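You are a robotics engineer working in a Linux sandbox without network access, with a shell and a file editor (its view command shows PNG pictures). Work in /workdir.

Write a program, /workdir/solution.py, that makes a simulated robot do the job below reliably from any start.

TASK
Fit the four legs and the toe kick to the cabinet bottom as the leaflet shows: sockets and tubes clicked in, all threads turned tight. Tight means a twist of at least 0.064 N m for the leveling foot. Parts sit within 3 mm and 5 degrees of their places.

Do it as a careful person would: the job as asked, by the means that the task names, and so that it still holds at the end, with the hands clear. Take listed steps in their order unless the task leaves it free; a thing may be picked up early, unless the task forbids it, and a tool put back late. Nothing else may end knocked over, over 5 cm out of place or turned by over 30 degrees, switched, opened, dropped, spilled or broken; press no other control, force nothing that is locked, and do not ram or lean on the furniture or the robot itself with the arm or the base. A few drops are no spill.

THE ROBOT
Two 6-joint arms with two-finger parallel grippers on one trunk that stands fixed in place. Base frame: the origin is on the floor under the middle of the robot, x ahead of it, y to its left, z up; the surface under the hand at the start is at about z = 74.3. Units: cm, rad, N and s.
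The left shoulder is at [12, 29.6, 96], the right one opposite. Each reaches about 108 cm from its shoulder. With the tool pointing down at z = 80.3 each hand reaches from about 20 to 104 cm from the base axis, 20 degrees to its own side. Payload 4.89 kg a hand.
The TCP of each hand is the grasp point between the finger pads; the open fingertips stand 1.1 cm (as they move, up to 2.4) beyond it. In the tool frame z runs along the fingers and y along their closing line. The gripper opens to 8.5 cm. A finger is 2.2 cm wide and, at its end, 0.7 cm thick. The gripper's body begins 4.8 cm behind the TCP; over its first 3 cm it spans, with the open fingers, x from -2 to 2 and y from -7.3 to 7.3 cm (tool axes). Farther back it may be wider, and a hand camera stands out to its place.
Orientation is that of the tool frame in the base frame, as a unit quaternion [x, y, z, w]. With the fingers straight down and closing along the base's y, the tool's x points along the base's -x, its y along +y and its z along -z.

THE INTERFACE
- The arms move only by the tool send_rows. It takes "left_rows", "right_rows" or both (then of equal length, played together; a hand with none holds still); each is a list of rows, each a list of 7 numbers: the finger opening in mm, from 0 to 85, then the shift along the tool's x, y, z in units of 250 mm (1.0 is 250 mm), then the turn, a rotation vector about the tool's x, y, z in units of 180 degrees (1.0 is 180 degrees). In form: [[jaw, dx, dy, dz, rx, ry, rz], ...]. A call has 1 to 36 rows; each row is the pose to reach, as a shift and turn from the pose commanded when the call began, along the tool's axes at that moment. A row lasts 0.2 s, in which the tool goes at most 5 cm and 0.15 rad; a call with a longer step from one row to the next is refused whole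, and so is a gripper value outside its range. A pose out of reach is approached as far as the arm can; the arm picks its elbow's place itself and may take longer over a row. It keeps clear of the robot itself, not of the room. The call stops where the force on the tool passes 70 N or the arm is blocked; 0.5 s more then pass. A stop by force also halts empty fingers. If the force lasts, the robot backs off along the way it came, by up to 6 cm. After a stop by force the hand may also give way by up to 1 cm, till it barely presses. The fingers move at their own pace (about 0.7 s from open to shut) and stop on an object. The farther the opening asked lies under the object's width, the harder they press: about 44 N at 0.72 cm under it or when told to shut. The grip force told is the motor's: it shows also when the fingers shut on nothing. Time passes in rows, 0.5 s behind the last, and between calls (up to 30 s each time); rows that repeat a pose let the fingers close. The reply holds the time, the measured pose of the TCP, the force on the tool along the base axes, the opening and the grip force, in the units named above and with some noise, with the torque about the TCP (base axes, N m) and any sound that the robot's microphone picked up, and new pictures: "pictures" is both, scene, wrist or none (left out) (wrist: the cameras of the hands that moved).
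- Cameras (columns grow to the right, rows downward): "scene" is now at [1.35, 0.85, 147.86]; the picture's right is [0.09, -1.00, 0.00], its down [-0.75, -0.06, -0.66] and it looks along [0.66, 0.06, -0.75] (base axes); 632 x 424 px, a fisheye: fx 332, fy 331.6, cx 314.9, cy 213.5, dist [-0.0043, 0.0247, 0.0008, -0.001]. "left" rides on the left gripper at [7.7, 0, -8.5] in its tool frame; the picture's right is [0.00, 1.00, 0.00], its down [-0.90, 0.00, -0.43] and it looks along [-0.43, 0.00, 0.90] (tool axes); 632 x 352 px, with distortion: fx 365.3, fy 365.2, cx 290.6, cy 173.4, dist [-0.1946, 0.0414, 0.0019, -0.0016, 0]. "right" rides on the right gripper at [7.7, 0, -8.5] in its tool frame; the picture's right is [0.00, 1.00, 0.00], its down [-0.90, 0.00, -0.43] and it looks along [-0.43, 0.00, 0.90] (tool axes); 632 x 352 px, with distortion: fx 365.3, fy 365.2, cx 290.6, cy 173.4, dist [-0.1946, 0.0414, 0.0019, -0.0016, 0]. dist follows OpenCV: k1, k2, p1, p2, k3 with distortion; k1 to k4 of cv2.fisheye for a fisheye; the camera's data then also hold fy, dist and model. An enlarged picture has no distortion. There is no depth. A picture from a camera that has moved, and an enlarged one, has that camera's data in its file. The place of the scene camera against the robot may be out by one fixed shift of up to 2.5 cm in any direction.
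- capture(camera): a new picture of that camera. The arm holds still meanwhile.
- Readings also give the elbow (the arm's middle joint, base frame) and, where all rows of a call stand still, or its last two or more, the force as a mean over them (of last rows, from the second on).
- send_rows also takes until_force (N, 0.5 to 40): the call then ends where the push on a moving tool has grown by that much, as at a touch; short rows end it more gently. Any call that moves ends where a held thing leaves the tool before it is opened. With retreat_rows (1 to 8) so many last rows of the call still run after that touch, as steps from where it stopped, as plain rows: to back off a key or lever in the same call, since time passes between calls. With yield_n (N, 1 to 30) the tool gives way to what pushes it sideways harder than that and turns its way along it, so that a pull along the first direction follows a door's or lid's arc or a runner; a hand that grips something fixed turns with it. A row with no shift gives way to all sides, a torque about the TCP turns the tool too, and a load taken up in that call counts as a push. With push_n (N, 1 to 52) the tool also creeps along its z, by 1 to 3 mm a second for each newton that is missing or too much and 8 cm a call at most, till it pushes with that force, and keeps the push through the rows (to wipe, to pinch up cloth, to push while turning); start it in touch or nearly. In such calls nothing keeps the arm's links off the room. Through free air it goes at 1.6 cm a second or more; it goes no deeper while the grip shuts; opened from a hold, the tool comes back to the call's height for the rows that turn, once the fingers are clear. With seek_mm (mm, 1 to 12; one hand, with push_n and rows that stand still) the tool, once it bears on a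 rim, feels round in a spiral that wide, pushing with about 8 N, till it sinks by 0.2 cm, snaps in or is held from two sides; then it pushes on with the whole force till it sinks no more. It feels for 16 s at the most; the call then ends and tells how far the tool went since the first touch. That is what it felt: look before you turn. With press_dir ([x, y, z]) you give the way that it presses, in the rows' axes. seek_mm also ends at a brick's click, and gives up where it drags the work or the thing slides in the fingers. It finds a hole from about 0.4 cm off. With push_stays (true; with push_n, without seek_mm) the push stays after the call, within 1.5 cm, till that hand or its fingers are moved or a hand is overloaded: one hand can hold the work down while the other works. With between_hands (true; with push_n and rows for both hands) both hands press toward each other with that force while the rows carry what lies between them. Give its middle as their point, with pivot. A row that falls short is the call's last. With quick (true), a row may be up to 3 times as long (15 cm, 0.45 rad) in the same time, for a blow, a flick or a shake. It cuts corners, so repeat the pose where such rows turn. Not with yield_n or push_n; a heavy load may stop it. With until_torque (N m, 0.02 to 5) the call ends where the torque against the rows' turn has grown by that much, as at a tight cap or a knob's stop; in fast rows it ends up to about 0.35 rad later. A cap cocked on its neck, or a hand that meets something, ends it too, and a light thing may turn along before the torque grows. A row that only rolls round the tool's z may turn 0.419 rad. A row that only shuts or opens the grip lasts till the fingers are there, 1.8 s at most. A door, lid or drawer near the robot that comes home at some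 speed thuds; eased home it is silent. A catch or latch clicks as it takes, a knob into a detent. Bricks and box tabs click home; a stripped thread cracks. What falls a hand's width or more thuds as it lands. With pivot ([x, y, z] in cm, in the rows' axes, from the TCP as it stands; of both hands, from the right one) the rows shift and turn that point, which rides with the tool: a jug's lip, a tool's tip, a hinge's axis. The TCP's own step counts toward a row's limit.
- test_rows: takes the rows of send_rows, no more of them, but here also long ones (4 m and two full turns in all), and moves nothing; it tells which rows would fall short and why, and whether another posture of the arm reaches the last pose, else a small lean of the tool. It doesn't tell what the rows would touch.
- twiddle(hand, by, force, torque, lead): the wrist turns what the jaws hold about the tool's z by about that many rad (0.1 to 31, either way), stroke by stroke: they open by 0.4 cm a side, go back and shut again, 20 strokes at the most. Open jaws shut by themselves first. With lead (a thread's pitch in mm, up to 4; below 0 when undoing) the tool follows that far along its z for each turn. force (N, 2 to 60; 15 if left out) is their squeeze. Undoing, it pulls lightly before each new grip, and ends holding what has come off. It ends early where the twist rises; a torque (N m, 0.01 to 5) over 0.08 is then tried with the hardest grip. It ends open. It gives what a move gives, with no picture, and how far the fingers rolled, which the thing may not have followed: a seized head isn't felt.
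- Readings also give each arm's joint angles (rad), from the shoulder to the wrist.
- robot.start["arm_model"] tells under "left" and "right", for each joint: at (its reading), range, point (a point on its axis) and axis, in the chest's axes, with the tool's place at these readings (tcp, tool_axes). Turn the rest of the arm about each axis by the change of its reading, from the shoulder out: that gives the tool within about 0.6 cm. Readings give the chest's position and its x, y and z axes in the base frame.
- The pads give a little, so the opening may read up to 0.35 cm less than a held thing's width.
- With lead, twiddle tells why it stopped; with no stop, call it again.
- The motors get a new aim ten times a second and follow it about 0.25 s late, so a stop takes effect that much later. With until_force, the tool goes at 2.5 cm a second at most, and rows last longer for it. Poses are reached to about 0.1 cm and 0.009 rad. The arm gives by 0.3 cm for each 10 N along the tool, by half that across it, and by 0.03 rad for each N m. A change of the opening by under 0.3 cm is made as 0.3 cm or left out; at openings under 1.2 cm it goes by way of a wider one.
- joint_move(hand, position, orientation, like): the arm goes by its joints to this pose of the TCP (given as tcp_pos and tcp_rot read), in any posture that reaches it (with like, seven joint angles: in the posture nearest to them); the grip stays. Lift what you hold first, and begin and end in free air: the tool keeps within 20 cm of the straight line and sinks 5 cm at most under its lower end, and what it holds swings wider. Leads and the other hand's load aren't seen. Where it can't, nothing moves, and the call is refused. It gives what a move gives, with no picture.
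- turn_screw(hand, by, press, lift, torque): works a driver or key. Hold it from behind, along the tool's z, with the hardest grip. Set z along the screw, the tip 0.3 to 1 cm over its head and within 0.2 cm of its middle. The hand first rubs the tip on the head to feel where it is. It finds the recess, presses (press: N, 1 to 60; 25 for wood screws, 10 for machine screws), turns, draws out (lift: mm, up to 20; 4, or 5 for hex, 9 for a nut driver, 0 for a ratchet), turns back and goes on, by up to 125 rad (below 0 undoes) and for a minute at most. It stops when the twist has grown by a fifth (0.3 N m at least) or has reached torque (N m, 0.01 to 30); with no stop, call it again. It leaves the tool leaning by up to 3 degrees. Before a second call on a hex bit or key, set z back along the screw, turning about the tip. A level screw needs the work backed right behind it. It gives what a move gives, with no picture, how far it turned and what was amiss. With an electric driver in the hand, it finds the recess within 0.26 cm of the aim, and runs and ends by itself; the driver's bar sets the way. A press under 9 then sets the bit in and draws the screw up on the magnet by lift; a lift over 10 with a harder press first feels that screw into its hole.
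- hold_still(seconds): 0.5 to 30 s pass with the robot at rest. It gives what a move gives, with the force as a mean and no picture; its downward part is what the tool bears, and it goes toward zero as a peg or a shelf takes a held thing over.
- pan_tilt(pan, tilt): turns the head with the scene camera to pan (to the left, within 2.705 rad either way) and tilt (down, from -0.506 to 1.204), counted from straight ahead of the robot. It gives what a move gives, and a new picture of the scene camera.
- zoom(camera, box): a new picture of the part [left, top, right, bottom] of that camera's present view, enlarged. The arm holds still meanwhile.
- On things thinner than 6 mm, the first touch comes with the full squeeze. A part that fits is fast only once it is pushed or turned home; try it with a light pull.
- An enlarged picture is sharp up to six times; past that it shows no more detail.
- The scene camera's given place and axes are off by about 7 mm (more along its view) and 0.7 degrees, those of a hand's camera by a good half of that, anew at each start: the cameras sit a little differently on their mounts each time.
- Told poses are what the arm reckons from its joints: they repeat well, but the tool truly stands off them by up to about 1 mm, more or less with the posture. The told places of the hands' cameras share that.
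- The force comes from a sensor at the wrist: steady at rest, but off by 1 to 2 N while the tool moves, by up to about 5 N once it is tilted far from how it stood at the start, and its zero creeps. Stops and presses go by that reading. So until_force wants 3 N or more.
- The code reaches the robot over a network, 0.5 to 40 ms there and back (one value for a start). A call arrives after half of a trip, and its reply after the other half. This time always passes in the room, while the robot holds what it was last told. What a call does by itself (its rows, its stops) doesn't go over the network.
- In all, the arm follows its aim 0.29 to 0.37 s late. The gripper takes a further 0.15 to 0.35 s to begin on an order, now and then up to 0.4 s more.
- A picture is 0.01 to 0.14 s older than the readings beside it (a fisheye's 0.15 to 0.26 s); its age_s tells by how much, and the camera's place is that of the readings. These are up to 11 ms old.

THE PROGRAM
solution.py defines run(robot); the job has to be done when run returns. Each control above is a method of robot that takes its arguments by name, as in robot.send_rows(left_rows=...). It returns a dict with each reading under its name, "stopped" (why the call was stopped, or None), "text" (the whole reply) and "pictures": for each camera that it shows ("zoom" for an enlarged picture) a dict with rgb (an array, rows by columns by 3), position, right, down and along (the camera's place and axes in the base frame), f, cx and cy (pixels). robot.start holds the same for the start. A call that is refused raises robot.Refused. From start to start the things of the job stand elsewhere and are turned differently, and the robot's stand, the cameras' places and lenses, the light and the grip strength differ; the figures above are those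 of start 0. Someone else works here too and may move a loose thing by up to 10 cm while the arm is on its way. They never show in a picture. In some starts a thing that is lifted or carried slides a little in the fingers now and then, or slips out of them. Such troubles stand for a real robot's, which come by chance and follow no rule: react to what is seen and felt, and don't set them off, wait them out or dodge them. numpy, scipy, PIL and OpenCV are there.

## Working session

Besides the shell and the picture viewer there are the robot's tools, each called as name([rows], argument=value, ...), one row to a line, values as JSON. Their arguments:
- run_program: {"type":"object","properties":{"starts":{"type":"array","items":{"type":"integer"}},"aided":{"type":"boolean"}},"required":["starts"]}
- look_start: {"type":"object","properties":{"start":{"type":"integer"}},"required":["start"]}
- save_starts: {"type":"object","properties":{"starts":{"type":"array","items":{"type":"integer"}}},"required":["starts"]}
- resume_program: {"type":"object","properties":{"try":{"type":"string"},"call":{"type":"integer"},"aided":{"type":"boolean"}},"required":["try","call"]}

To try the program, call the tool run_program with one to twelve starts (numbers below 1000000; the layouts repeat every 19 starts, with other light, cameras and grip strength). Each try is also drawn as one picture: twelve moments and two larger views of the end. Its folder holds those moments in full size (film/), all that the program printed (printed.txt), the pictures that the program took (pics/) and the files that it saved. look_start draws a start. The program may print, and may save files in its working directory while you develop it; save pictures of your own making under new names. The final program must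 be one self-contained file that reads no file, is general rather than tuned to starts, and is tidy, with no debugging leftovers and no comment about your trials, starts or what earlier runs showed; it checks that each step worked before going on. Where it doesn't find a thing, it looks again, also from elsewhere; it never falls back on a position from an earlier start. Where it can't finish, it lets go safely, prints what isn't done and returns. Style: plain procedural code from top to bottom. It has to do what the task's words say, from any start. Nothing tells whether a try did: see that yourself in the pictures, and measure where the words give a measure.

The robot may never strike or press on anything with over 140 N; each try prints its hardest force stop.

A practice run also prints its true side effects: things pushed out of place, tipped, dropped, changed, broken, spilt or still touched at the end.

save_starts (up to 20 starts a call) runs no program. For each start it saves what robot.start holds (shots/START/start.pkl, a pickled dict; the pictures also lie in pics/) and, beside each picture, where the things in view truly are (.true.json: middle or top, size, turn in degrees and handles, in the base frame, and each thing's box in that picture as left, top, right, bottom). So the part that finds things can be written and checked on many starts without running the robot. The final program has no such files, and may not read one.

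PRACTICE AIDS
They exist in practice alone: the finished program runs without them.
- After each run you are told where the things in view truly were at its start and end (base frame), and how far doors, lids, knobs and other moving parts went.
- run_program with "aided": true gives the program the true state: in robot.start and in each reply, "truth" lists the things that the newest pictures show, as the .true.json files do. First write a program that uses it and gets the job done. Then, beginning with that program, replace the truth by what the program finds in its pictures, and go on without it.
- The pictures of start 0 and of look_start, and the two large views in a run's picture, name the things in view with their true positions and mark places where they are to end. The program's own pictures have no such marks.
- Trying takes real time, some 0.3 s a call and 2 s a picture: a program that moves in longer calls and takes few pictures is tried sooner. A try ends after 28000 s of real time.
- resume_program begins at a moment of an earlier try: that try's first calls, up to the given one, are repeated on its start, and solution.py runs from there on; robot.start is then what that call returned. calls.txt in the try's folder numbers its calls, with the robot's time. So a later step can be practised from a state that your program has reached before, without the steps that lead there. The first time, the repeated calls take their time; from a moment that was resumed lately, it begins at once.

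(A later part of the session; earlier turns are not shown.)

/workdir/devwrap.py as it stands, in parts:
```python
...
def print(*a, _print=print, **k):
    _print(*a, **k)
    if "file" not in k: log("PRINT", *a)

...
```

View /workdir/tmp/a.png

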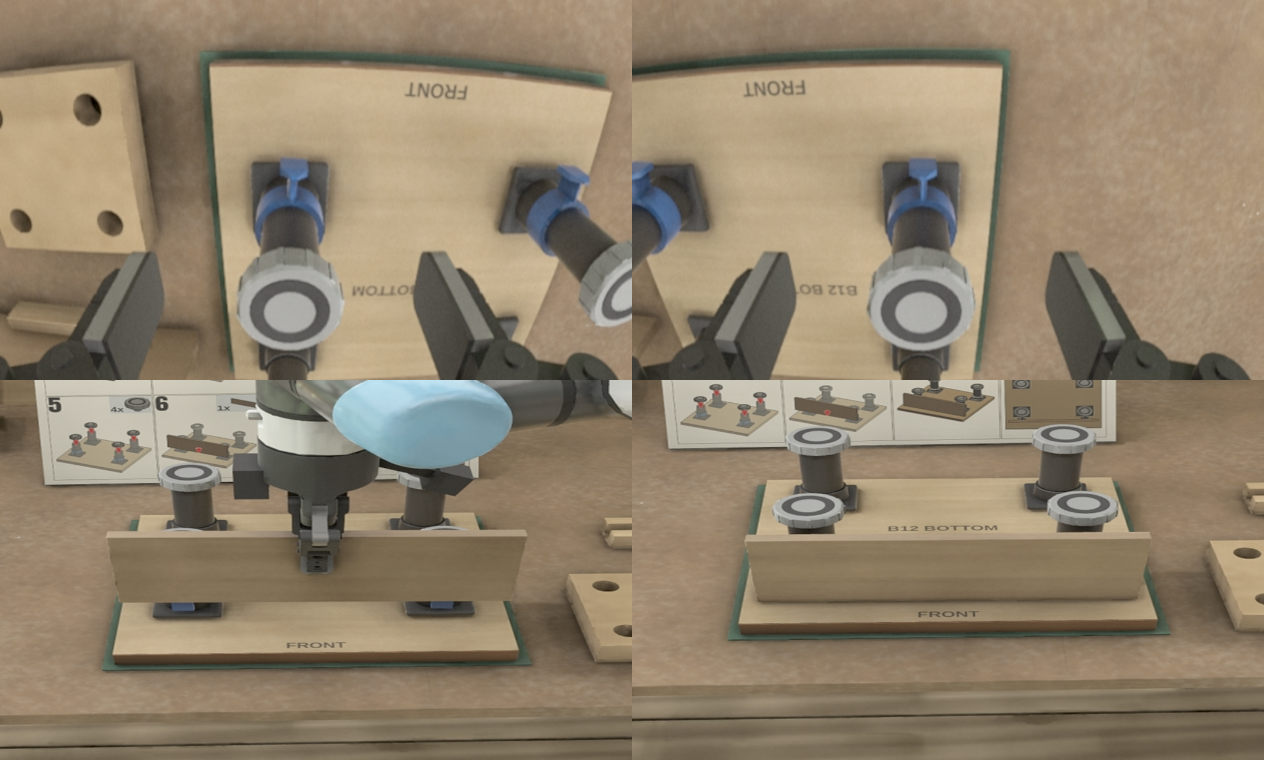

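View /workdir/tmp/b.png

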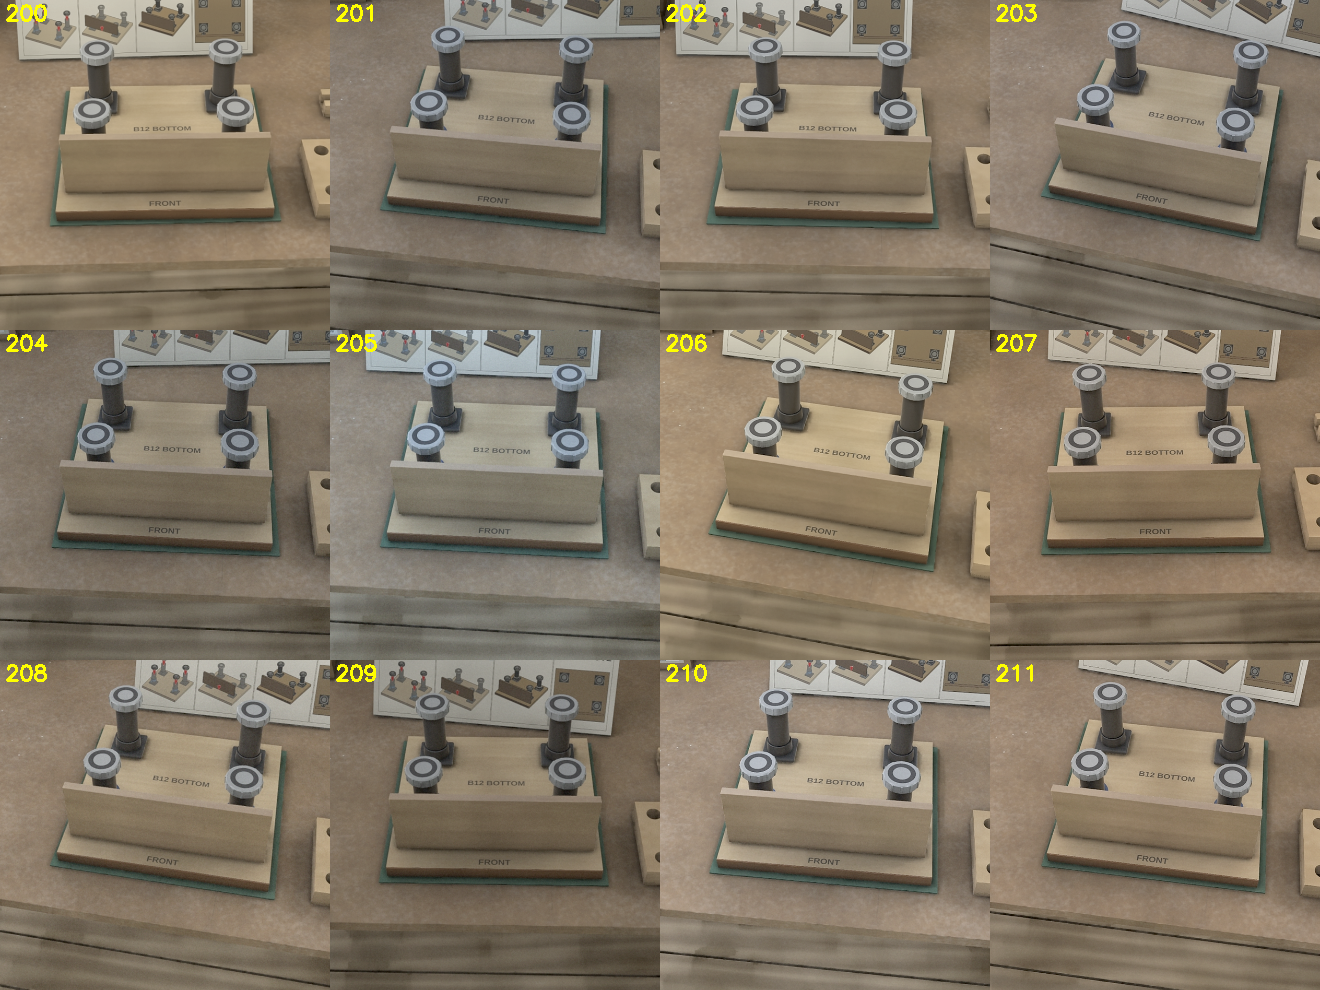

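run_program(starts=[212,213,214,215,216,217,218,219,220,221,222,223])

```text
start 212: the program ran to its end; ended at 1225 s after 417 calls; force stops 0; side effects: none; picture: runs/037_start212/film.png
truly, at the start (base frame, cm): toe kick clip middle [51.4, -32.1, 75.2], turned 152.0 degrees; toe kick clip middle [69.2, -32.1, 75.2], turned -108.0 degrees; toe kick board middle [76.4, -16.5, 79.5], turned -90.0 degrees; leg socket middle [75.5, 39.3, 75.8], turned -176.0 degrees; leg tube middle [82.7, 50.5, 75.7], turned -71.0 degrees; leveling foot middle [60.1, -31.0, 75.7], turned 47.0 degrees; leg socket middle [52.3, 55.8, 75.8], turned -18.0 degrees; leg tube middle [84.9, 18.8, 75.7], turned 70.0 degrees; leveling foot middle [50.7, -19.5, 75.7], turned -173.0 degrees; leg socket middle [67.5, 55.5, 75.8], turned 121.0 degrees; leg tube middle [72.0, 67.6, 75.7], turned 115.0 degrees; leveling foot middle [87.5, -16.8, 75.7], turned -95.0 degrees; leg socket middle [67.0, 38.2, 75.8], turned 4.0 degrees; leg tube middle [55.8, 45.9, 75.7], turned -28.0 degrees; leveling foot middle [67.5, -17.9, 75.7], turned 134.0 degrees; cabinet bottom panel middle [66.5, 16.0, 75.2], turned -90.0 degrees
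truly, at the end (base frame, cm): toe kick clip middle [60.4, 25.8, 79.9], turned -89.0 degrees; toe kick clip middle [60.3, 6.2, 79.9], turned -90.0 degrees; toe kick board middle [57.0, 16.0, 81.1], turned -90.0 degrees; leg socket middle [61.2, 6.2, 77.0], turned 89.0 degrees; leg tube middle [61.2, 25.8, 81.2], turned 176.0 degrees; leveling foot middle [75.6, 6.2, 85.3], turned -88.0 degrees; leg socket middle [75.6, 6.2, 77.0], turned -90.0 degrees; leg tube middle [75.6, 6.2, 81.2], turned 151.0 degrees; leveling foot middle [75.6, 25.8, 85.3], turned 97.0 degrees; leg socket middle [75.6, 25.8, 77.0], turned 90.0 degrees; leg tube middle [61.2, 6.2, 81.2], turned 160.0 degrees; leveling foot middle [61.2, 6.2, 85.3], turned 113.0 degrees; leg socket middle [61.2, 25.8, 77.0], turned 0.0 degrees; leg tube middle [75.6, 25.8, 81.2], turned 177.0 degrees; leveling foot middle [61.2, 25.8, 85.3], turned -23.0 degrees
The legs and the toe kick are fitted.

start 213: the program ran to its end; ended at 1279 s after 428 calls; force stops 0; side effects: none; picture: runs/037_start213/film.png
truly, at the start (base frame, cm): toe kick clip middle [79.7, -18.9, 75.2], turned 47.0 degrees; toe kick clip middle [78.9, -30.8, 75.2], turned 145.0 degrees; toe kick board middle [86.4, -16.5, 79.5], turned -90.0 degrees; leg socket middle [85.5, 44.4, 75.8], turned 4.0 degrees; leg tube middle [82.9, 37.9, 75.7], turned 1.0 degrees; leveling foot middle [78.9, -7.8, 76.5], turned 87.0 degrees; leg socket middle [71.3, 67.7, 75.8], turned -169.0 degrees; leg tube middle [70.3, 59.5, 75.7], turned 11.0 degrees; leveling foot middle [58.4, -21.9, 75.7], turned 18.0 degrees; leg socket middle [98.0, 51.7, 75.8], turned 170.0 degrees; leg tube middle [94.9, 40.2, 75.7],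 turned -29.0 degrees; leveling foot middle [70.0, -23.8, 75.7], turned -177.0 degrees; leg socket middle [76.8, 47.5, 75.8], turned -82.0 degrees; leg tube middle [66.1, 46.1, 75.7], turned 31.0 degrees; leveling foot middle [68.4, -37.5, 75.7], turned -67.0 degrees; cabinet bottom panel middle [76.5, 16.0, 75.2], turned -90.0 degrees
truly, at the end (base frame, cm): toe kick clip middle [70.2, 26.0, 79.9], turned -90.0 degrees; toe kick clip middle [70.1, 6.4, 79.9], turned -89.0 degrees; toe kick board middle [66.8, 16.2, 81.1], turned -90.0 degrees; leg socket middle [85.4, 6.4, 77.0], turned 0.0 degrees; leg tube middle [71.0, 26.0, 81.2], turned -153.0 degrees; leveling foot middle [71.0, 26.0, 85.3], turned -30.0 degrees; leg socket middle [85.4, 26.0, 77.0], turned -180.0 degrees; leg tube middle [71.0, 6.4, 81.2], turned 161.0 degrees; leveling foot middle [85.4, 6.4, 85.3], turned -118.0 degrees; leg socket middle [71.0, 6.4, 77.0], turned -179.0 degrees; leg tube middle [85.4, 26.0, 81.2], turned 179.0 degrees; leveling foot middle [85.4, 26.0, 85.3], turned 51.0 degrees; leg socket middle [71.0, 26.0, 77.0], turned -90.0 degrees; leg tube middle [85.4, 6.4, 81.2], turned 161.0 degrees; leveling foot middle [71.0, 6.4, 85.3], turned 162.0 degrees
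Trouble: the fingers missed the clip
The legs and the toe kick are fitted.

start 214: the program ran to its end; ended at 1145 s after 391 calls; force stops 0; side effects: none; picture: runs/037_start214/film.png
truly, at the start (base frame, cm): toe kick clip middle [47.9, -22.9, 75.2], turned -166.0 degrees; toe kick clip middle [61.4, -40.9, 75.2], turned -141.0 degrees; toe kick board middle [76.4, -21.5, 79.5], turned -90.0 degrees; leg socket middle [70.6, 63.5, 75.8], turned 79.0 degrees; leg tube middle [52.1, 37.4, 75.7], turned 29.0 degrees; leveling foot middle [50.2, -38.4, 75.7], turned -121.0 degrees; leg socket middle [65.8, 32.7, 75.8], turned 107.0 degrees; leg tube middle [84.8, 12.7, 75.7], turned 78.0 degrees; leveling foot middle [70.0, -39.3, 75.7], turned -11.0 degrees; leg socket middle [80.6, 52.8, 75.8], turned -139.0 degrees; leg tube middle [85.2, 30.3, 75.7], turned -75.0 degrees; leveling foot middle [70.2, -16.9, 75.7], turned 34.0 degrees; leg socket middle [84.6, 41.6, 75.8], turned 35.0 degrees; leg tube middle [53.3, 47.5, 75.7], turned -131.0 degrees; leveling foot middle [86.4, -27.1, 75.7], turned -175.0 degrees; cabinet bottom panel middle [66.5, 11.0, 75.2], turned -90.0 degrees
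truly, at the end (base frame, cm): toe kick clip middle [60.4, 20.8, 79.9], turned -89.0 degrees; toe kick clip middle [60.4, 1.2, 79.9], turned -90.0 degrees; toe kick board middle [57.1, 11.0, 81.1], turned -90.0 degrees; leg socket middle [61.3, 1.2, 77.0], turned 0.0 degrees; leg tube middle [61.3, 1.2, 81.2], turned -157.0 degrees; leveling foot middle [61.3, 1.2, 85.3], turned 112.0 degrees; leg socket middle [75.7, 1.2, 77.0], turned 91.0 degrees; leg tube middle [75.7, 20.8, 81.2], turned -147.0 degrees; leveling foot middle [75.7, 1.2, 85.3], turned -152.0 degrees; leg socket middle [75.7, 20.8, 77.0], turned -180.0 degrees; leg tube middle [75.7, 1.2, 81.2], turned 156.0 degrees; leveling foot middle [75.7, 20.8, 85.3], turned -109.0 degrees; leg socket middle [61.3, 20.8, 77.0], turned 0.0 degrees; leg tube middle [61.3, 20.8, 81.2], turned 176.0 degrees; leveling foot middle [61.3, 20.8, 85.3], turned 62.0 degrees
The legs and the toe kick are fitted.

start 215: the program ran to its end; ended at 1200 s after 418 calls; force stops 0; side effects: none; picture: runs/037_start215/film.png
truly, at the start (base frame, cm): toe kick clip middle [69.8, -39.9, 75.2], turned -42.0 degrees; toe kick board middle [86.4, -31.5, 79.5], turned -90.0 degrees; leg socket middle [76.8, 49.5, 75.8], turned 151.0 degrees; leg tube middle [85.7, 40.3, 75.7], turned -66.0 degrees; leveling foot middle [60.0, -23.1, 75.7], turned 100.0 degrees; leg socket middle [108.6, 25.2, 75.8], turned -156.0 degrees; leg tube middle [95.7, 24.7, 75.7], turned 34.0 degrees; leveling foot middle [78.6, -21.2, 75.7], turned 27.0 degrees; leg socket middle [68.2, 22.2, 75.8], turned -166.0 degrees; leg tube middle [84.1, 29.4, 75.7], turned 56.0 degrees; leveling foot middle [93.4, -22.1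, 75.7], turned 121.0 degrees; leg socket middle [74.4, 35.8, 75.8], turned 49.0 degrees; leg tube middle [63.0, 41.3, 75.7], turned 75.0 degrees; leveling foot middle [78.9, -32.4, 75.7], turned -168.0 degrees; cabinet bottom panel middle [76.5, 1.0, 75.2], turned -90.0 degrees
truly, at the end (base frame, cm): toe kick clip middle [70.5, -8.8, 79.9], turned -89.0 degrees; toe kick clip middle [70.5, 10.8, 79.9], turned -90.0 degrees; toe kick board middle [67.3, 1.0, 81.1], turned -90.0 degrees; leg socket middle [71.4, -8.8, 77.0], turned 90.0 degrees; leg tube middle [71.3, 10.8, 81.2], turned 174.0 degrees; leveling foot middle [85.7, 10.8, 85.3], turned -54.0 degrees; leg socket middle [71.3, 10.8, 77.0], turned -180.0 degrees; leg tube middle [71.4, -8.8, 81.2], turned -69.0 degrees; leveling foot middle [71.3, 10.8, 85.3], turned -123.0 degrees; leg socket middle [85.8, -8.8, 77.0], turned 180.0 degrees; leg tube middle [85.7, 10.8, 81.2], turned 170.0 degrees; leveling foot middle [71.4, -8.8, 85.3], turned -106.0 degrees; leg socket middle [85.7, 10.8, 77.0], turned 1.0 degrees; leg tube middle [85.8, -8.8, 81.2], turned 159.0 degrees; leveling foot middle [85.8, -8.8, 85.3], turned 41.0 degrees
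Trouble: the tube slipped from the grip
The legs and the toe kick are fitted.

start 216: the program ran to its end; ended at 1339 s after 470 calls; force stops 0; side effects: none; picture: runs/037_start216/film.png
truly, at the start (base frame, cm): toe kick clip middle [76.8, -46.0, 75.2], turned 175.0 degrees; toe kick clip middle [85.5, -34.1, 75.2], turned -164.0 degrees; toe kick board middle [91.4, -31.5, 79.5], turned -90.0 degrees; leg socket middle [73.9, 22.9, 75.8], turned 50.0 degrees; leg tube middle [85.5, 30.5, 75.7], turned 17.0 degrees; leveling foot middle [63.8, -20.6, 75.7], turned -30.0 degrees; leg socket middle [75.2, 31.9, 75.8], turned -105.0 degrees; leg tube middle [84.7, 22.9, 75.7], turned -157.0 degrees; leveling foot middle [85.2, -26.0, 75.7], turned -164.0 degrees; leg socket middle [85.7, 39.6, 75.8], turned -27.0 degrees; leg tube middle [104.6, 23.2, 75.7], turned 119.0 degrees; leveling foot middle [71.0, -18.0, 75.7], turned -175.0 degrees; leg socket middle [100.6, 47.8, 75.8], turned 168.0 degrees; leg tube middle [68.9, 44.2, 75.7], turned -128.0 degrees; leveling foot middle [64.3, -35.9, 76.5], turned 138.0 degrees; cabinet bottom panel middle [81.5, 1.0, 75.2], turned -90.0 degrees
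truly, at the end (base frame, cm): toe kick clip middle [75.3, -8.9, 79.9], turned -91.0 degrees; toe kick clip middle [75.5, 10.7, 79.9], turned -90.0 degrees; toe kick board middle [72.1, 0.9, 81.1], turned -91.0 degrees; leg socket middle [76.3, 10.7, 77.0], turned 1.0 degrees; leg tube middle [90.5, -9.0, 81.2], turned 160.0 degrees; leveling foot middle [90.5, -9.0, 85.3], turned 165.0 degrees; leg socket middle [90.5, -9.0, 77.0], turned 180.0 degrees; leg tube middle [90.7, 10.6, 81.2], turned 157.0 degrees; leveling foot middle [90.7, 10.6, 85.3], turned 67.0 degrees; leg socket middle [90.7, 10.6, 77.0], turned -91.0 degrees; leg tube middle [76.3, 10.7, 81.2], turned -137.0 degrees; leveling foot middle [76.3, 10.7, 85.3], turned -83.0 degrees; leg socket middle [76.1, -8.9, 77.0], turned 88.0 degrees; leg tube middle [76.1, -8.9, 81.2], turned 143.0 degrees; leveling foot middle [76.1, -8.9, 85.3], turned 18.0 degrees
The legs and the toe kick are fitted.

start 217: the program ran to its end; ended at 1231 s after 420 calls; force stops 0; side effects: none; picture: runs/037_start217/film.png
truly, at the start (base frame, cm): toe kick clip middle [86.4, -36.9, 75.2], turned 109.0 degrees; toe kick clip middle [76.0, -36.3, 75.2], turned 177.0 degrees; toe kick board middle [86.4, -16.5, 79.5], turned -90.0 degrees; leg socket middle [83.4, 63.9, 75.8], turned -149.0 degrees; leg tube middle [95.7, 19.7, 75.7], turned 62.0 degrees; leveling foot middle [64.4, -7.4, 76.7], turned -90.0 degrees; leg socket middle [68.3, 49.8, 75.8], turned 76.0 degrees; leg tube middle [59.1, 31.8, 75.7], turned 60.0 degrees; leveling foot middle [66.2, -20.2, 75.7], turned 27.0 degrees; leg socket middle [68.8, 37.8, 75.8], turned 24.0 degrees; leg tube middle [78.9, 47.8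, 75.7], turned -40.0 degrees; leveling foot middle [80.3, -5.7, 75.7], turned -29.0 degrees; leg socket middle [95.1, 45.1, 75.8], turned -50.0 degrees; leg tube middle [85.1, 39.8, 75.7], turned 40.0 degrees; cabinet bottom panel middle [76.5, 16.0, 75.2], turned -90.0 degrees
truly, at the end (base frame, cm): toe kick clip middle [70.5, 25.9, 79.9], turned -90.0 degrees; toe kick clip middle [70.5, 6.3, 79.9], turned -90.0 degrees; toe kick board middle [67.1, 16.1, 81.1], turned -90.0 degrees; leg socket middle [85.8, 25.8, 77.0], turned 180.0 degrees; leg tube middle [85.8, 25.8, 81.2], turned -158.0 degrees; leveling foot middle [71.3, 6.2, 85.3], turned 111.0 degrees; leg socket middle [85.7, 6.2, 77.0], turned 0.0 degrees; leg tube middle [71.3, 6.2, 81.2], turned 159.0 degrees; leveling foot middle [85.8, 25.8, 85.3], turned -46.0 degrees; leg socket middle [71.4, 25.8, 77.0], turned -1.0 degrees; leg tube middle [85.7, 6.2, 81.2], turned 165.0 degrees; leveling foot middle [85.7, 6.2, 85.3], turned 172.0 degrees; leg socket middle [71.3, 6.2, 77.0], turned -90.0 degrees; leg tube middle [71.4, 25.8, 81.2], turned -178.0 degrees; leveling foot middle [71.4, 25.8, 85.3], turned -77.0 degrees
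The legs and the toe kick are fitted.

start 218: the program ran to its end; ended at 1345 s after 458 calls; force stops 0; side effects: none; picture: runs/037_start218/film.png
truly, at the start (base frame, cm): toe kick clip middle [65.8, -23.9, 75.2], turned 88.0 degrees; toe kick clip middle [68.6, -35.1, 75.2], turned 24.0 degrees; toe kick board middle [91.4, -16.5, 79.5], turned -90.0 degrees; leg socket middle [67.6, 63.5, 75.8], turned 99.0 degrees; leg tube middle [67.0, 40.1, 75.7], turned -10.0 degrees; leveling foot middle [69.4, -7.4, 76.7], turned -90.0 degrees; leg socket middle [69.6, 53.1, 75.8], turned -96.0 degrees; leg tube middle [77.1, 66.1, 75.7], turned -159.0 degrees; leveling foot middle [78.2, -22.7, 75.7], turned -76.0 degrees; leg socket middle [88.3, 52.4, 75.8], turned 164.0 degrees; leg tube middle [80.4, 39.6, 75.7], turned 107.0 degrees; leveling foot middle [61.8, 1.2, 75.7], turned 71.0 degrees; leg socket middle [103.1, 38.6, 75.8], turned 91.0 degrees; leg tube middle [105.6, 55.6, 75.7], turned 83.0 degrees; leveling foot middle [83.9, -10.6, 75.7], turned 64.0 degrees; cabinet bottom panel middle [81.5, 16.0, 75.2], turned -90.0 degrees
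truly, at the end (base frame, cm): toe kick clip middle [75.5, 25.8, 79.9], turned -92.0 degrees; toe kick clip middle [75.5, 6.2, 79.9], turned -90.0 degrees; toe kick board middle [72.2, 16.0, 81.1], turned -90.0 degrees; leg socket middle [76.3, 6.2, 77.0], turned 90.0 degrees; leg tube middle [90.7, 6.2, 81.2], turned 165.0 degrees; leveling foot middle [76.3, 25.8, 85.3], turned 130.0 degrees; leg socket middle [90.7, 6.2, 77.0], turned -179.0 degrees; leg tube middle [76.3, 6.2, 81.2], turned 151.0 degrees; leveling foot middle [76.3, 6.2, 85.3], turned 122.0 degrees; leg socket middle [90.7, 25.8, 77.0], turned -180.0 degrees; leg tube middle [90.7, 25.8, 81.2], turned 177.0 degrees; leveling foot middle [90.7, 25.8, 85.3], turned -79.0 degrees; leg socket middle [76.3, 25.8, 77.0], turned 90.0 degrees; leg tube middle [76.3, 25.8, 81.2], turned -137.0 degrees; leveling foot middle [90.7, 6.2, 85.3], turned -105.0 degrees
The legs and the toe kick are fitted.

start 219: the program ran to its end; ended at 1535 s after 513 calls; force stops 0; side effects: none; picture: runs/037_start219/film.png
truly, at the start (base frame, cm): toe kick clip middle [78.8, -48.2, 75.2], turned 89.0 degrees; toe kick board middle [91.4, -36.5, 79.5], turned -90.0 degrees; leg socket middle [72.0, 21.9, 75.8], turned 11.0 degrees; leg tube middle [79.8, 23.5, 75.7], turned 77.0 degrees; leveling foot middle [69.8, -42.8, 75.7], turned 88.0 degrees; leg socket middle [75.3, 39.8, 75.8], turned 172.0 degrees; leg tube middle [84.2, 39.9, 75.7], turned -72.0 degrees; leveling foot middle [103.6, -28.4, 75.7], turned 159.0 degrees; leg socket middle [63.5, 8.2, 75.8], turned 88.0 degrees; leg tube middle [81.1, 14.2, 75.7], turned -13.0 degrees; leveling foot middle [85.2, -25.1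, 75.7], turned 19.0 degrees; leg socket middle [93.6, 17.4, 75.8], turned -55.0 degrees; leg tube middle [100.7, 21.4, 75.7], turned 70.0 degrees; leveling foot middle [72.7, -56.2, 75.7], turned 54.0 degrees; cabinet bottom panel middle [81.5, -4.0, 75.2], turned -90.0 degrees
truly, at the end (base frame, cm): toe kick clip middle [75.3, 5.4, 79.9], turned -88.0 degrees; toe kick clip middle [75.8, -14.2, 79.9], turned -88.0 degrees; toe kick board middle [72.3, -4.6, 81.1], turned -88.0 degrees; leg socket middle [90.6, 5.8, 77.0], turned 1.0 degrees; leg tube middle [91.1, -13.8, 81.2], turned 146.0 degrees; leveling foot middle [76.7, -14.2, 85.3], turned -50.0 degrees; leg socket middle [76.7, -14.2, 77.0], turned 92.0 degrees; leg tube middle [76.2, 5.4, 81.2], turned -171.0 degrees; leveling foot middle [76.2, 5.4, 85.3], turned -63.0 degrees; leg socket middle [91.1, -13.8, 77.0], turned 92.0 degrees; leg tube middle [90.6, 5.8, 81.2], turned -154.0 degrees; leveling foot middle [90.6, 5.8, 85.3], turned -129.0 degrees; leg socket middle [76.2, 5.4, 77.0], turned -88.0 degrees; leg tube middle [76.7, -14.2, 81.2], turned 142.0 degrees; leveling foot middle [91.1, -13.8, 85.3], turned -80.0 degrees
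The legs and the toe kick are fitted.

start 220: the program ran to its end; ended at 1164 s after 408 calls; force stops 0; side effects: none; picture: runs/037_start220/film.png
truly, at the start (base frame, cm): toe kick clip middle [84.6, -23.6, 75.2], turned -143.0 degrees; toe kick clip middle [65.7, -28.3, 75.2], turned -80.0 degrees; toe kick board middle [76.4, -21.5, 79.5], turned -90.0 degrees; leg socket middle [79.4, 35.8, 75.8], turned 85.0 degrees; leg tube middle [56.6, 34.2, 75.7], turned 115.0 degrees; leveling foot middle [55.6, -30.1, 75.7], turned -112.0 degrees; leg socket middle [56.7, 44.9, 75.8], turned 132.0 degrees; leg tube middle [85.2, 13.8, 75.7], turned -123.0 degrees; leveling foot middle [70.2, -11.4, 75.7], turned 179.0 degrees; leg socket middle [63.4, 57.3, 75.8], turned -165.0 degrees; leg tube middle [86.1, 51.4, 75.7], turned 29.0 degrees; leveling foot middle [69.2, -38.3, 75.7], turned 162.0 degrees; leg socket middle [78.7, 60.8, 75.8], turned 92.0 degrees; leg tube middle [72.6, 48.9, 75.7], turned 86.0 degrees; leveling foot middle [58.0, -40.9, 75.7], turned 34.0 degrees; cabinet bottom panel middle [66.5, 11.0, 75.2], turned -90.0 degrees
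truly, at the end (base frame, cm): toe kick clip middle [60.3, 20.7, 79.9], turned -89.0 degrees; toe kick clip middle [60.4, 1.1, 79.9], turned -89.0 degrees; toe kick board middle [57.1, 10.8, 81.1], turned -90.0 degrees; leg socket middle [75.6, 20.8, 77.0], turned 91.0 degrees; leg tube middle [61.2, 20.7, 81.2], turned 170.0 degrees; leveling foot middle [75.6, 20.8, 85.3], turned 114.0 degrees; leg socket middle [75.7, 1.2, 77.0], turned 90.0 degrees; leg tube middle [75.7, 1.2, 81.2], turned 158.0 degrees; leveling foot middle [61.2, 20.7, 85.3], turned 29.0 degrees; leg socket middle [61.3, 1.1, 77.0], turned -179.0 degrees; leg tube middle [61.3, 1.1, 81.2], turned 147.0 degrees; leveling foot middle [75.7, 1.2, 85.3], turned 23.0 degrees; leg socket middle [61.2, 20.7, 77.0], turned 90.0 degrees; leg tube middle [75.6, 20.8, 81.2], turned 9.0 degrees; leveling foot middle [61.3, 1.1, 85.3], turned -95.0 degrees
The legs and the toe kick are fitted.

start 221: the program ran to its end; ended at 1468 s after 479 calls; force stops 0; side effects: none; picture: runs/037_start221/film.png
truly, at the start (base frame, cm): toe kick clip middle [75.6, -41.2, 75.2], turned 96.0 degrees; toe kick clip middle [97.7, -21.8, 75.2], turned -155.0 degrees; toe kick board middle [91.4, -31.5, 79.5], turned -90.0 degrees; leg socket middle [79.8, 48.8, 75.8], turned -58.0 degrees; leg tube middle [85.3, 25.5, 75.7], turned -32.0 degrees; leveling foot middle [61.5, -13.3, 75.7], turned -126.0 degrees; leg socket middle [65.9, 29.2, 75.8], turned 21.0 degrees; leg tube middle [75.7, 34.5, 75.7], turned -21.0 degrees; leveling foot middle [64.7, -28.9, 75.7], turned -32.0 degrees; leg socket middle [75.0, 22.8, 75.8], turned 92.0 degrees; leg tube middle [100.9, 16.3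, 75.7], turned 112.0 degrees; leveling foot middle [81.9, -21.4, 75.7], turned -84.0 degrees; leg socket middle [98.5, 34.3, 75.8], turned 168.0 degrees; leg tube middle [87.2, 37.7, 75.7], turned 53.0 degrees; leveling foot middle [82.2, -51.8, 75.7], turned 175.0 degrees; cabinet bottom panel middle [81.5, 1.0, 75.2], turned -90.0 degrees
truly, at the end (base frame, cm): toe kick clip middle [75.1, -8.7, 79.9], turned -90.0 degrees; toe kick clip middle [75.2, 10.8, 79.9], turned -90.0 degrees; toe kick board middle [71.8, 1.0, 81.1], turned -90.0 degrees; leg socket middle [76.0, 10.8, 77.0], turned 88.0 degrees; leg tube middle [75.9, -8.8, 81.2], turned 148.0 degrees; leveling foot middle [90.3, -8.8, 85.3], turned 71.0 degrees; leg socket middle [75.9, -8.8, 77.0], turned 0.0 degrees; leg tube middle [90.4, 10.8, 81.2], turned 157.0 degrees; leveling foot middle [90.4, 10.8, 85.3], turned -155.0 degrees; leg socket middle [90.3, -8.8, 77.0], turned 90.0 degrees; leg tube middle [76.0, 10.8, 81.2], turned -128.0 degrees; leveling foot middle [76.0, 10.8, 85.3], turned 89.0 degrees; leg socket middle [90.4, 10.8, 77.0], turned 180.0 degrees; leg tube middle [90.3, -8.8, 81.2], turned 160.0 degrees; leveling foot middle [75.9, -8.8, 85.3], turned 35.0 degrees
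Trouble: the socket slipped from the grip
The legs and the toe kick are fitted.

start 222: the program ran to its end; ended at 1183 s after 404 calls; force stops 0; side effects: none; picture: runs/037_start222/film.png
truly, at the start (base frame, cm): toe kick clip middle [51.1, -35.2, 75.2], turned 176.0 degrees; toe kick clip middle [77.8, -9.1, 75.2], turned -157.0 degrees; toe kick board middle [71.4, -16.5, 79.5], turned -90.0 degrees; leg socket middle [52.2, 47.2, 75.8], turned 165.0 degrees; leg tube middle [80.0, 39.7, 75.7], turned 62.0 degrees; leveling foot middle [62.7, -31.6, 75.7], turned 21.0 degrees; leg socket middle [48.5, 37.3, 75.8], turned -93.0 degrees; leg tube middle [46.1, 60.8, 75.7], turned -96.0 degrees; leveling foot middle [65.7, -18.8, 75.7], turned -67.0 degrees; leg socket middle [56.6, 58.7, 75.8], turned 91.0 degrees; leg tube middle [85.7, 52.9, 75.7], turned -119.0 degrees; leveling foot middle [60.6, -2.5, 75.7], turned -13.0 degrees; leg socket middle [66.4, 69.4, 75.8], turned 100.0 degrees; leg tube middle [71.3, 49.8, 75.7], turned 85.0 degrees; leveling foot middle [49.2, -23.4, 75.7], turned -53.0 degrees; cabinet bottom panel middle [61.5, 16.0, 75.2], turned -90.0 degrees
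truly, at the end (base frame, cm): toe kick clip middle [55.5, 6.1, 79.9], turned -89.0 degrees; toe kick clip middle [55.4, 25.7, 79.9], turned -90.0 degrees; toe kick board middle [52.1, 15.8, 81.1], turned -90.0 degrees; leg socket middle [70.7, 6.1, 77.0], turned 90.0 degrees; leg tube middle [70.7, 25.7, 81.2], turned -179.0 degrees; leveling foot middle [56.3, 6.1, 85.3], turned -112.0 degrees; leg socket middle [70.7, 25.7, 77.0], turned -90.0 degrees; leg tube middle [56.3, 6.1, 81.2], turned 152.0 degrees; leveling foot middle [70.7, 6.1, 85.3], turned 139.0 degrees; leg socket middle [56.3, 6.1, 77.0], turned 0.0 degrees; leg tube middle [56.3, 25.7, 81.2], turned -176.0 degrees; leveling foot middle [56.3, 25.7, 85.3], turned 136.0 degrees; leg socket middle [56.3, 25.7, 77.0], turned 90.0 degrees; leg tube middle [70.7, 6.1, 81.2], turned 164.0 degrees; leveling foot middle [70.7, 25.7, 85.3], turned -176.0 degrees
The legs and the toe kick are fitted.

start 223: the program ran to its end; ended at 1171 s after 404 calls; force stops 0; side effects: none; picture: runs/037_start223/film.png
truly, at the start (base frame, cm): toe kick clip middle [63.7, -46.5, 75.2], turned -84.0 degrees; toe kick clip middle [50.1, -34.2, 75.2], turned 54.0 degrees; toe kick board middle [76.4, -26.5, 79.5], turned -90.0 degrees; leg socket middle [55.1, 36.9, 75.8], turned -1.0 degrees; leg tube middle [69.6, 33.6, 75.7], turned -73.0 degrees; leveling foot middle [52.1, -13.0, 75.7], turned -13.0 degrees; leg socket middle [70.3, 43.4, 75.8], turned -154.0 degrees; leg tube middle [84.5, 44.9, 75.7], turned -54.0 degrees; leg socket middle [89.3, 37.2, 75.8], turned 82.0 degrees; leg tube middle [74.2, 57.0, 75.7], turned -86.0 degrees; leveling foot middle [68.4, -16.2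, 75.7], turned 69.0 degrees; leg socket middle [80.5, 31.6, 75.8], turned 95.0 degrees; leg tube middle [84.2, 51.3, 75.7], turned 2.0 degrees; leveling foot middle [64.3, -29.9, 75.7], turned 159.0 degrees; cabinet bottom panel middle [66.5, 6.0, 75.2], turned -90.0 degrees
truly, at the end (base frame, cm): toe kick clip middle [60.4, -3.8, 79.9], turned -90.0 degrees; toe kick clip middle [60.4, 15.7, 79.9], turned -90.0 degrees; toe kick board middle [57.0, 5.9, 81.1], turned -90.0 degrees; leg socket middle [61.3, -3.8, 77.0], turned 0.0 degrees; leg tube middle [75.7, -3.8, 81.2], turned 147.0 degrees; leveling foot middle [75.7, 15.8, 85.3], turned 129.0 degrees; leg socket middle [61.3, 15.8, 77.0], turned 180.0 degrees; leg tube middle [75.7, 15.8, 81.2], turned 149.0 degrees; leveling foot middle [61.3, 15.8, 85.3], turned -75.0 degrees; leg socket middle [75.7, 15.8, 77.0], turned 91.0 degrees; leg tube middle [61.3, 15.8, 81.2], turned 161.0 degrees; leveling foot middle [75.7, -3.8, 85.3], turned -96.0 degrees; leg socket middle [75.7, -3.8, 77.0], turned 90.0 degrees; leg tube middle [61.3, -3.8, 81.2], turned 148.0 degrees; leveling foot middle [61.3, -3.8, 85.3], turned 12.0 degrees
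The legs and the toe kick are fitted.
```

```bash
cd /workdir && cmp solution.py tmp/final_036.py && echo same && wc -l solution.py && ls && ls -d */*037* 2>/dev/null | head -30; find . -maxdepth 3 -path '*037*' | head -60
```

```text
same
1869 solution.py
base0.py
build.py
cal0.py
cal1.py
dev.py
devwrap.py
e1.py
e10.py
e11.py
e12.py
e13.py
e2.py
e3.py
e4.py
e5.py
e6.py
e7.py
e8.py
e9.py
ed.py
lib.py
lib6.py
mont.py
ov.py
pics
rep.py
runs
shots
show.sh
solution.py
src
st.py
st2.py
start0
t1.py
t10.py
t11.py
t12.py
t13.py
t14.py
t15.py
t16.py
t17.py
t18.py
t19.py
t2.py
t20.py
t21.py
t22.py
t23.py
t24.py
t25.py
t26.py
t27.py
t28.py
t29.py
t3.py
t30.py
t31.py
t32.py
t33.py
t34.py
t35.py
t36.py
t37.py
t4.py
t5.py
t6.py
t7.py
t8.py
t9.py
tmp
v1.py
v2.py
v3.py
x1.py
x2.py
x3.py
x4.py
runs/037_start212
runs/037_start213
runs/037_start214
runs/037_start215
runs/037_start216
runs/037_start217
runs/037_start218
runs/037_start219
runs/037_start220
runs/037_start221
runs/037_start222
runs/037_start223
./runs/015_start12/o0037_parts.jpg
./runs/037_start222
./runs/037_start222/film
./runs/037_start222/calls.txt
./runs/037_start222/solution.py
./runs/037_start222/printed.txt
./runs/037_start222/pics
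./runs/037_start222/film.png
./runs/016_start3/o0375_panel.jpg
./runs/016_start3/o0373_panel.jpg
./runs/034_start113/o0037_parts.jpg
./runs/034_start125/o0377_panel.jpg
./runs/034_start125/o0037_parts.jpg
./runs/033_start107/o0370_parts.jpg
./runs/033_start107/o0037_parts.jpg
./runs/033_start107/o0376_panel.jpg
./runs/033_start107/o0376_held.jpg
./runs/025_start43/o0037_parts.jpg
./runs/025_start38/o0037_parts.jpg
./runs/016_start4/o0037_parts.jpg
./runs/028_start61/o0370_parts.jpg
./runs/028_start61/o0037_parts.jpg
./runs/028_start61/o0372_parts.jpg
./runs/028_start61/o0374_parts.jpg
./runs/028_start61/o0379_parts.jpg
./runs/028_start61/o0377_parts.jpg
./runs/031_start69/o0377_held.jpg
./runs/031_start69/o0372_parts.jpg
./runs/034_start114/o0037_parts.jpg
./runs/031_start65/o0037_parts.jpg
./runs/028_start56/o0037_parts.jpg
./runs/021_start16/o0372_panel.jpg
./runs/021_start16/o0037_parts.jpg
./runs/021_start16/o0370_panel.jpg
./runs/019_start6/o0037_parts.jpg
./runs/031_start62/o0377_panel.jpg
./runs/031_start62/o0377_held.jpg
./runs/031_start62/o0371_parts.jpg
./runs/037_start219
./runs/037_start219/film
./runs/037_start219/calls.txt
./runs/037_start219/solution.py
./runs/037_start219/printed.txt
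./runs/037_start219/pics
./runs/037_start219/film.png
./runs/037_start216
./runs/037_start216/film
./runs/037_start216/calls.txt
./runs/037_start216/solution.py
./runs/037_start216/printed.txt
./runs/037_start216/pics
./runs/037_start216/film.png
./runs/021_start9/o0037_parts.jpg
./runs/034_start122/o0375_panel.jpg
./runs/034_start122/o0377_panel.jpg
./runs/034_start122/o0037_parts.jpg
./runs/016_start12/o0037_parts.jpg
./runs/019_start0/o0037_parts.jpg
./runs/020_start8/o0037_parts.jpg
./runs/037_start214
```

```bash
cd /workdir && ls runs/037_start212/film; python3 -c "
from PIL import Image
im=Image.open('runs/037_start212/film.png');print(im.size)"; for s in 212 213 214 215 216 217 218 219 220 221 222 223; do cmp solution.py runs/037_start$s/solution.py; echo "== $s"; tail -n 4 runs/037_start$s/printed.txt | cut -c1-200; done
```

```text
00_0s.png
01_30s.png
02_75s.png
03_115s.png
04_165s.png
05_230s.png
06_320s.png
07_448s.png
08_674s.png
09_859s.png
10_1041s.png
11_1225s.png
(1280, 1000)
== 212
The legs and the toe kick are fitted.
== 213
Trouble: the fingers missed the clip
The legs and the toe kick are fitted.
== 214
The legs and the toe kick are fitted.
== 215
Trouble: the tube slipped from the grip
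The legs and the toe kick are fitted.
== 216
The legs and the toe kick are fitted.
== 217
The legs and the toe kick are fitted.
== 218
The legs and the toe kick are fitted.
== 219
The legs and the toe kick are fitted.
== 220
The legs and the toe kick are fitted.
== 221
Trouble: the socket slipped from the grip
The legs and the toe kick are fitted.
== 222
The legs and the toe kick are fitted.
== 223
The legs and the toe kick are fitted.
```

View /workdir/runs/037_start212/film.png

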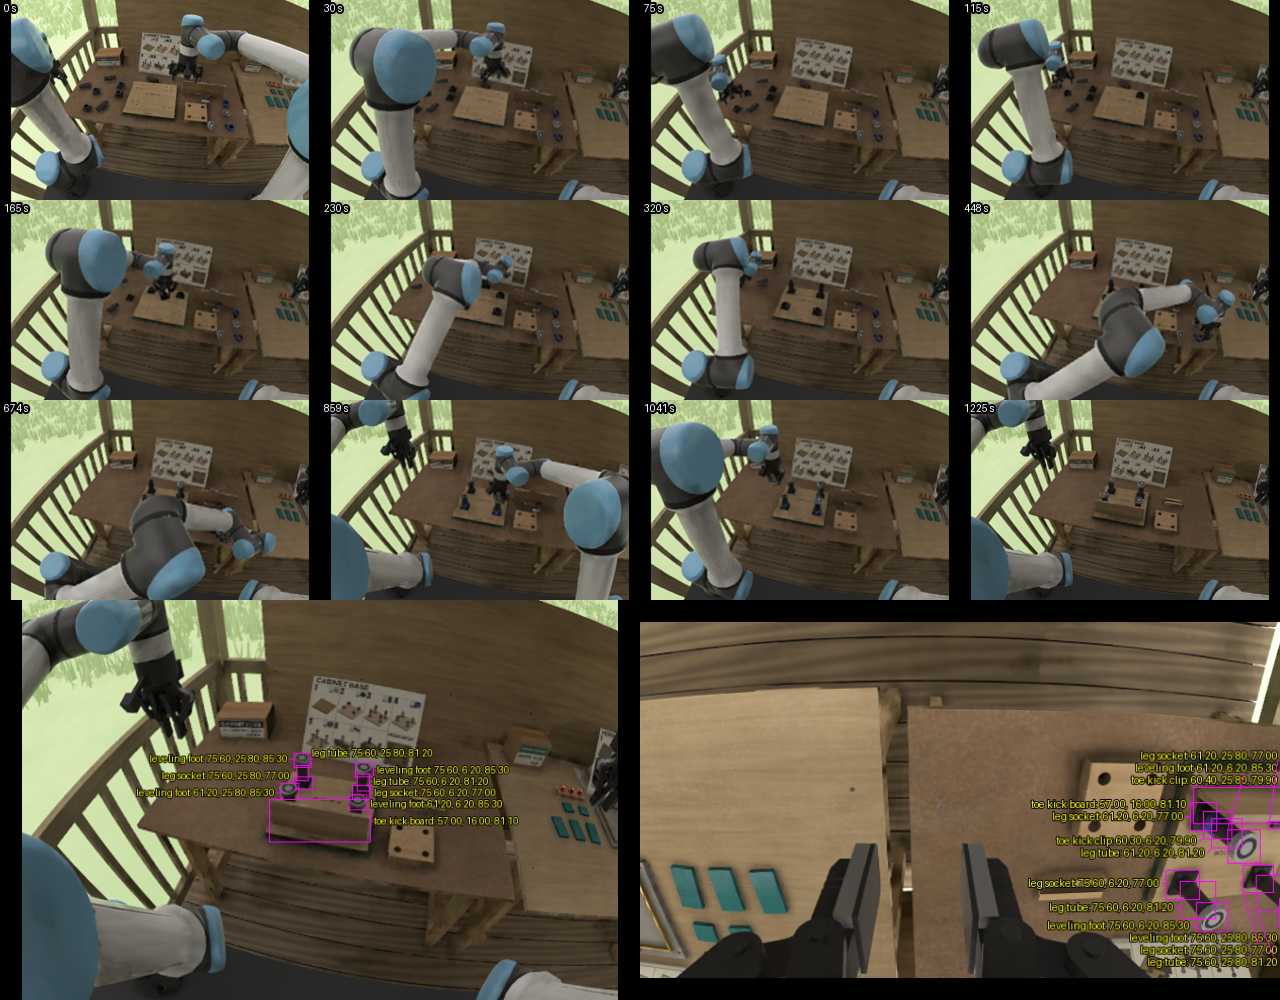

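```bash
cd /workdir && python3 -c "
from PIL import Image, ImageDraw
import glob
out=Image.new('RGB',(4*420,3*300))
for i,s in enumerate(range(212,224)):
    f=sorted(glob.glob(f'runs/037_start{s}/film/*.png'))[-1]
    im=Image.open(f).convert('RGB'); w,h=im.size
    c=im.crop((int(w*.25),int(h*.18),int(w*.78),int(h*.75))).resize((420,300),Image.LANCZOS)
    ImageDraw.Draw(c).text((4,4),str(s),fill=(255,255,0))
    out.paste(c,((i%4)*420,(i//4)*300))
out.save('tmp/ends_037.png')"
```

```text
(no output)
```

View /workdir/tmp/ends_037.png

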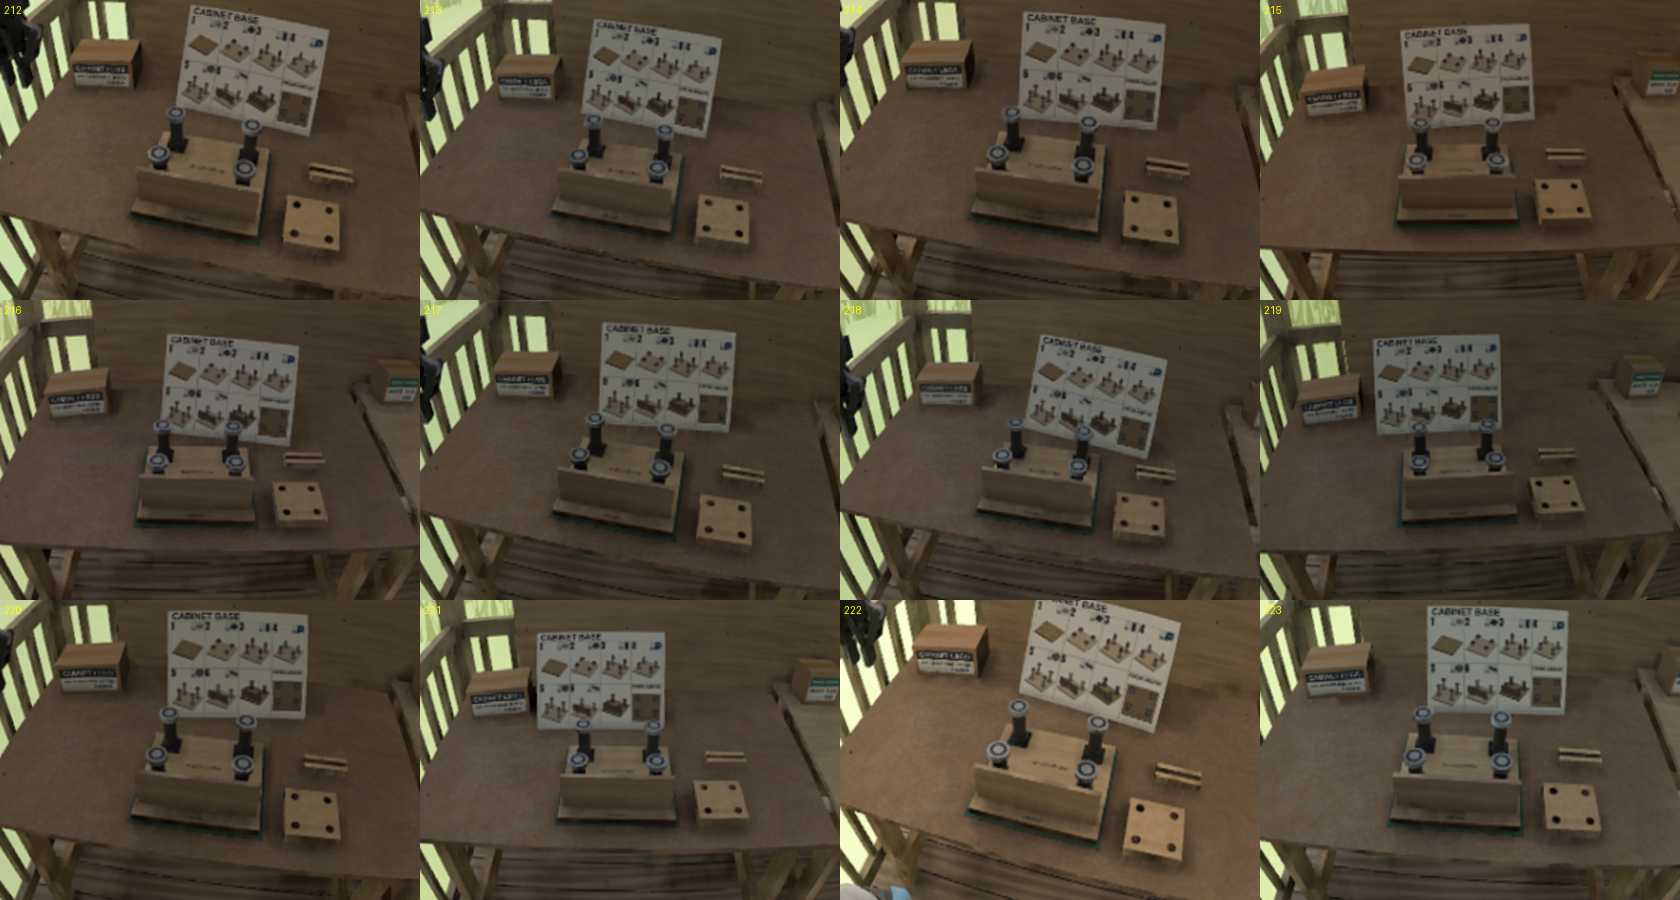

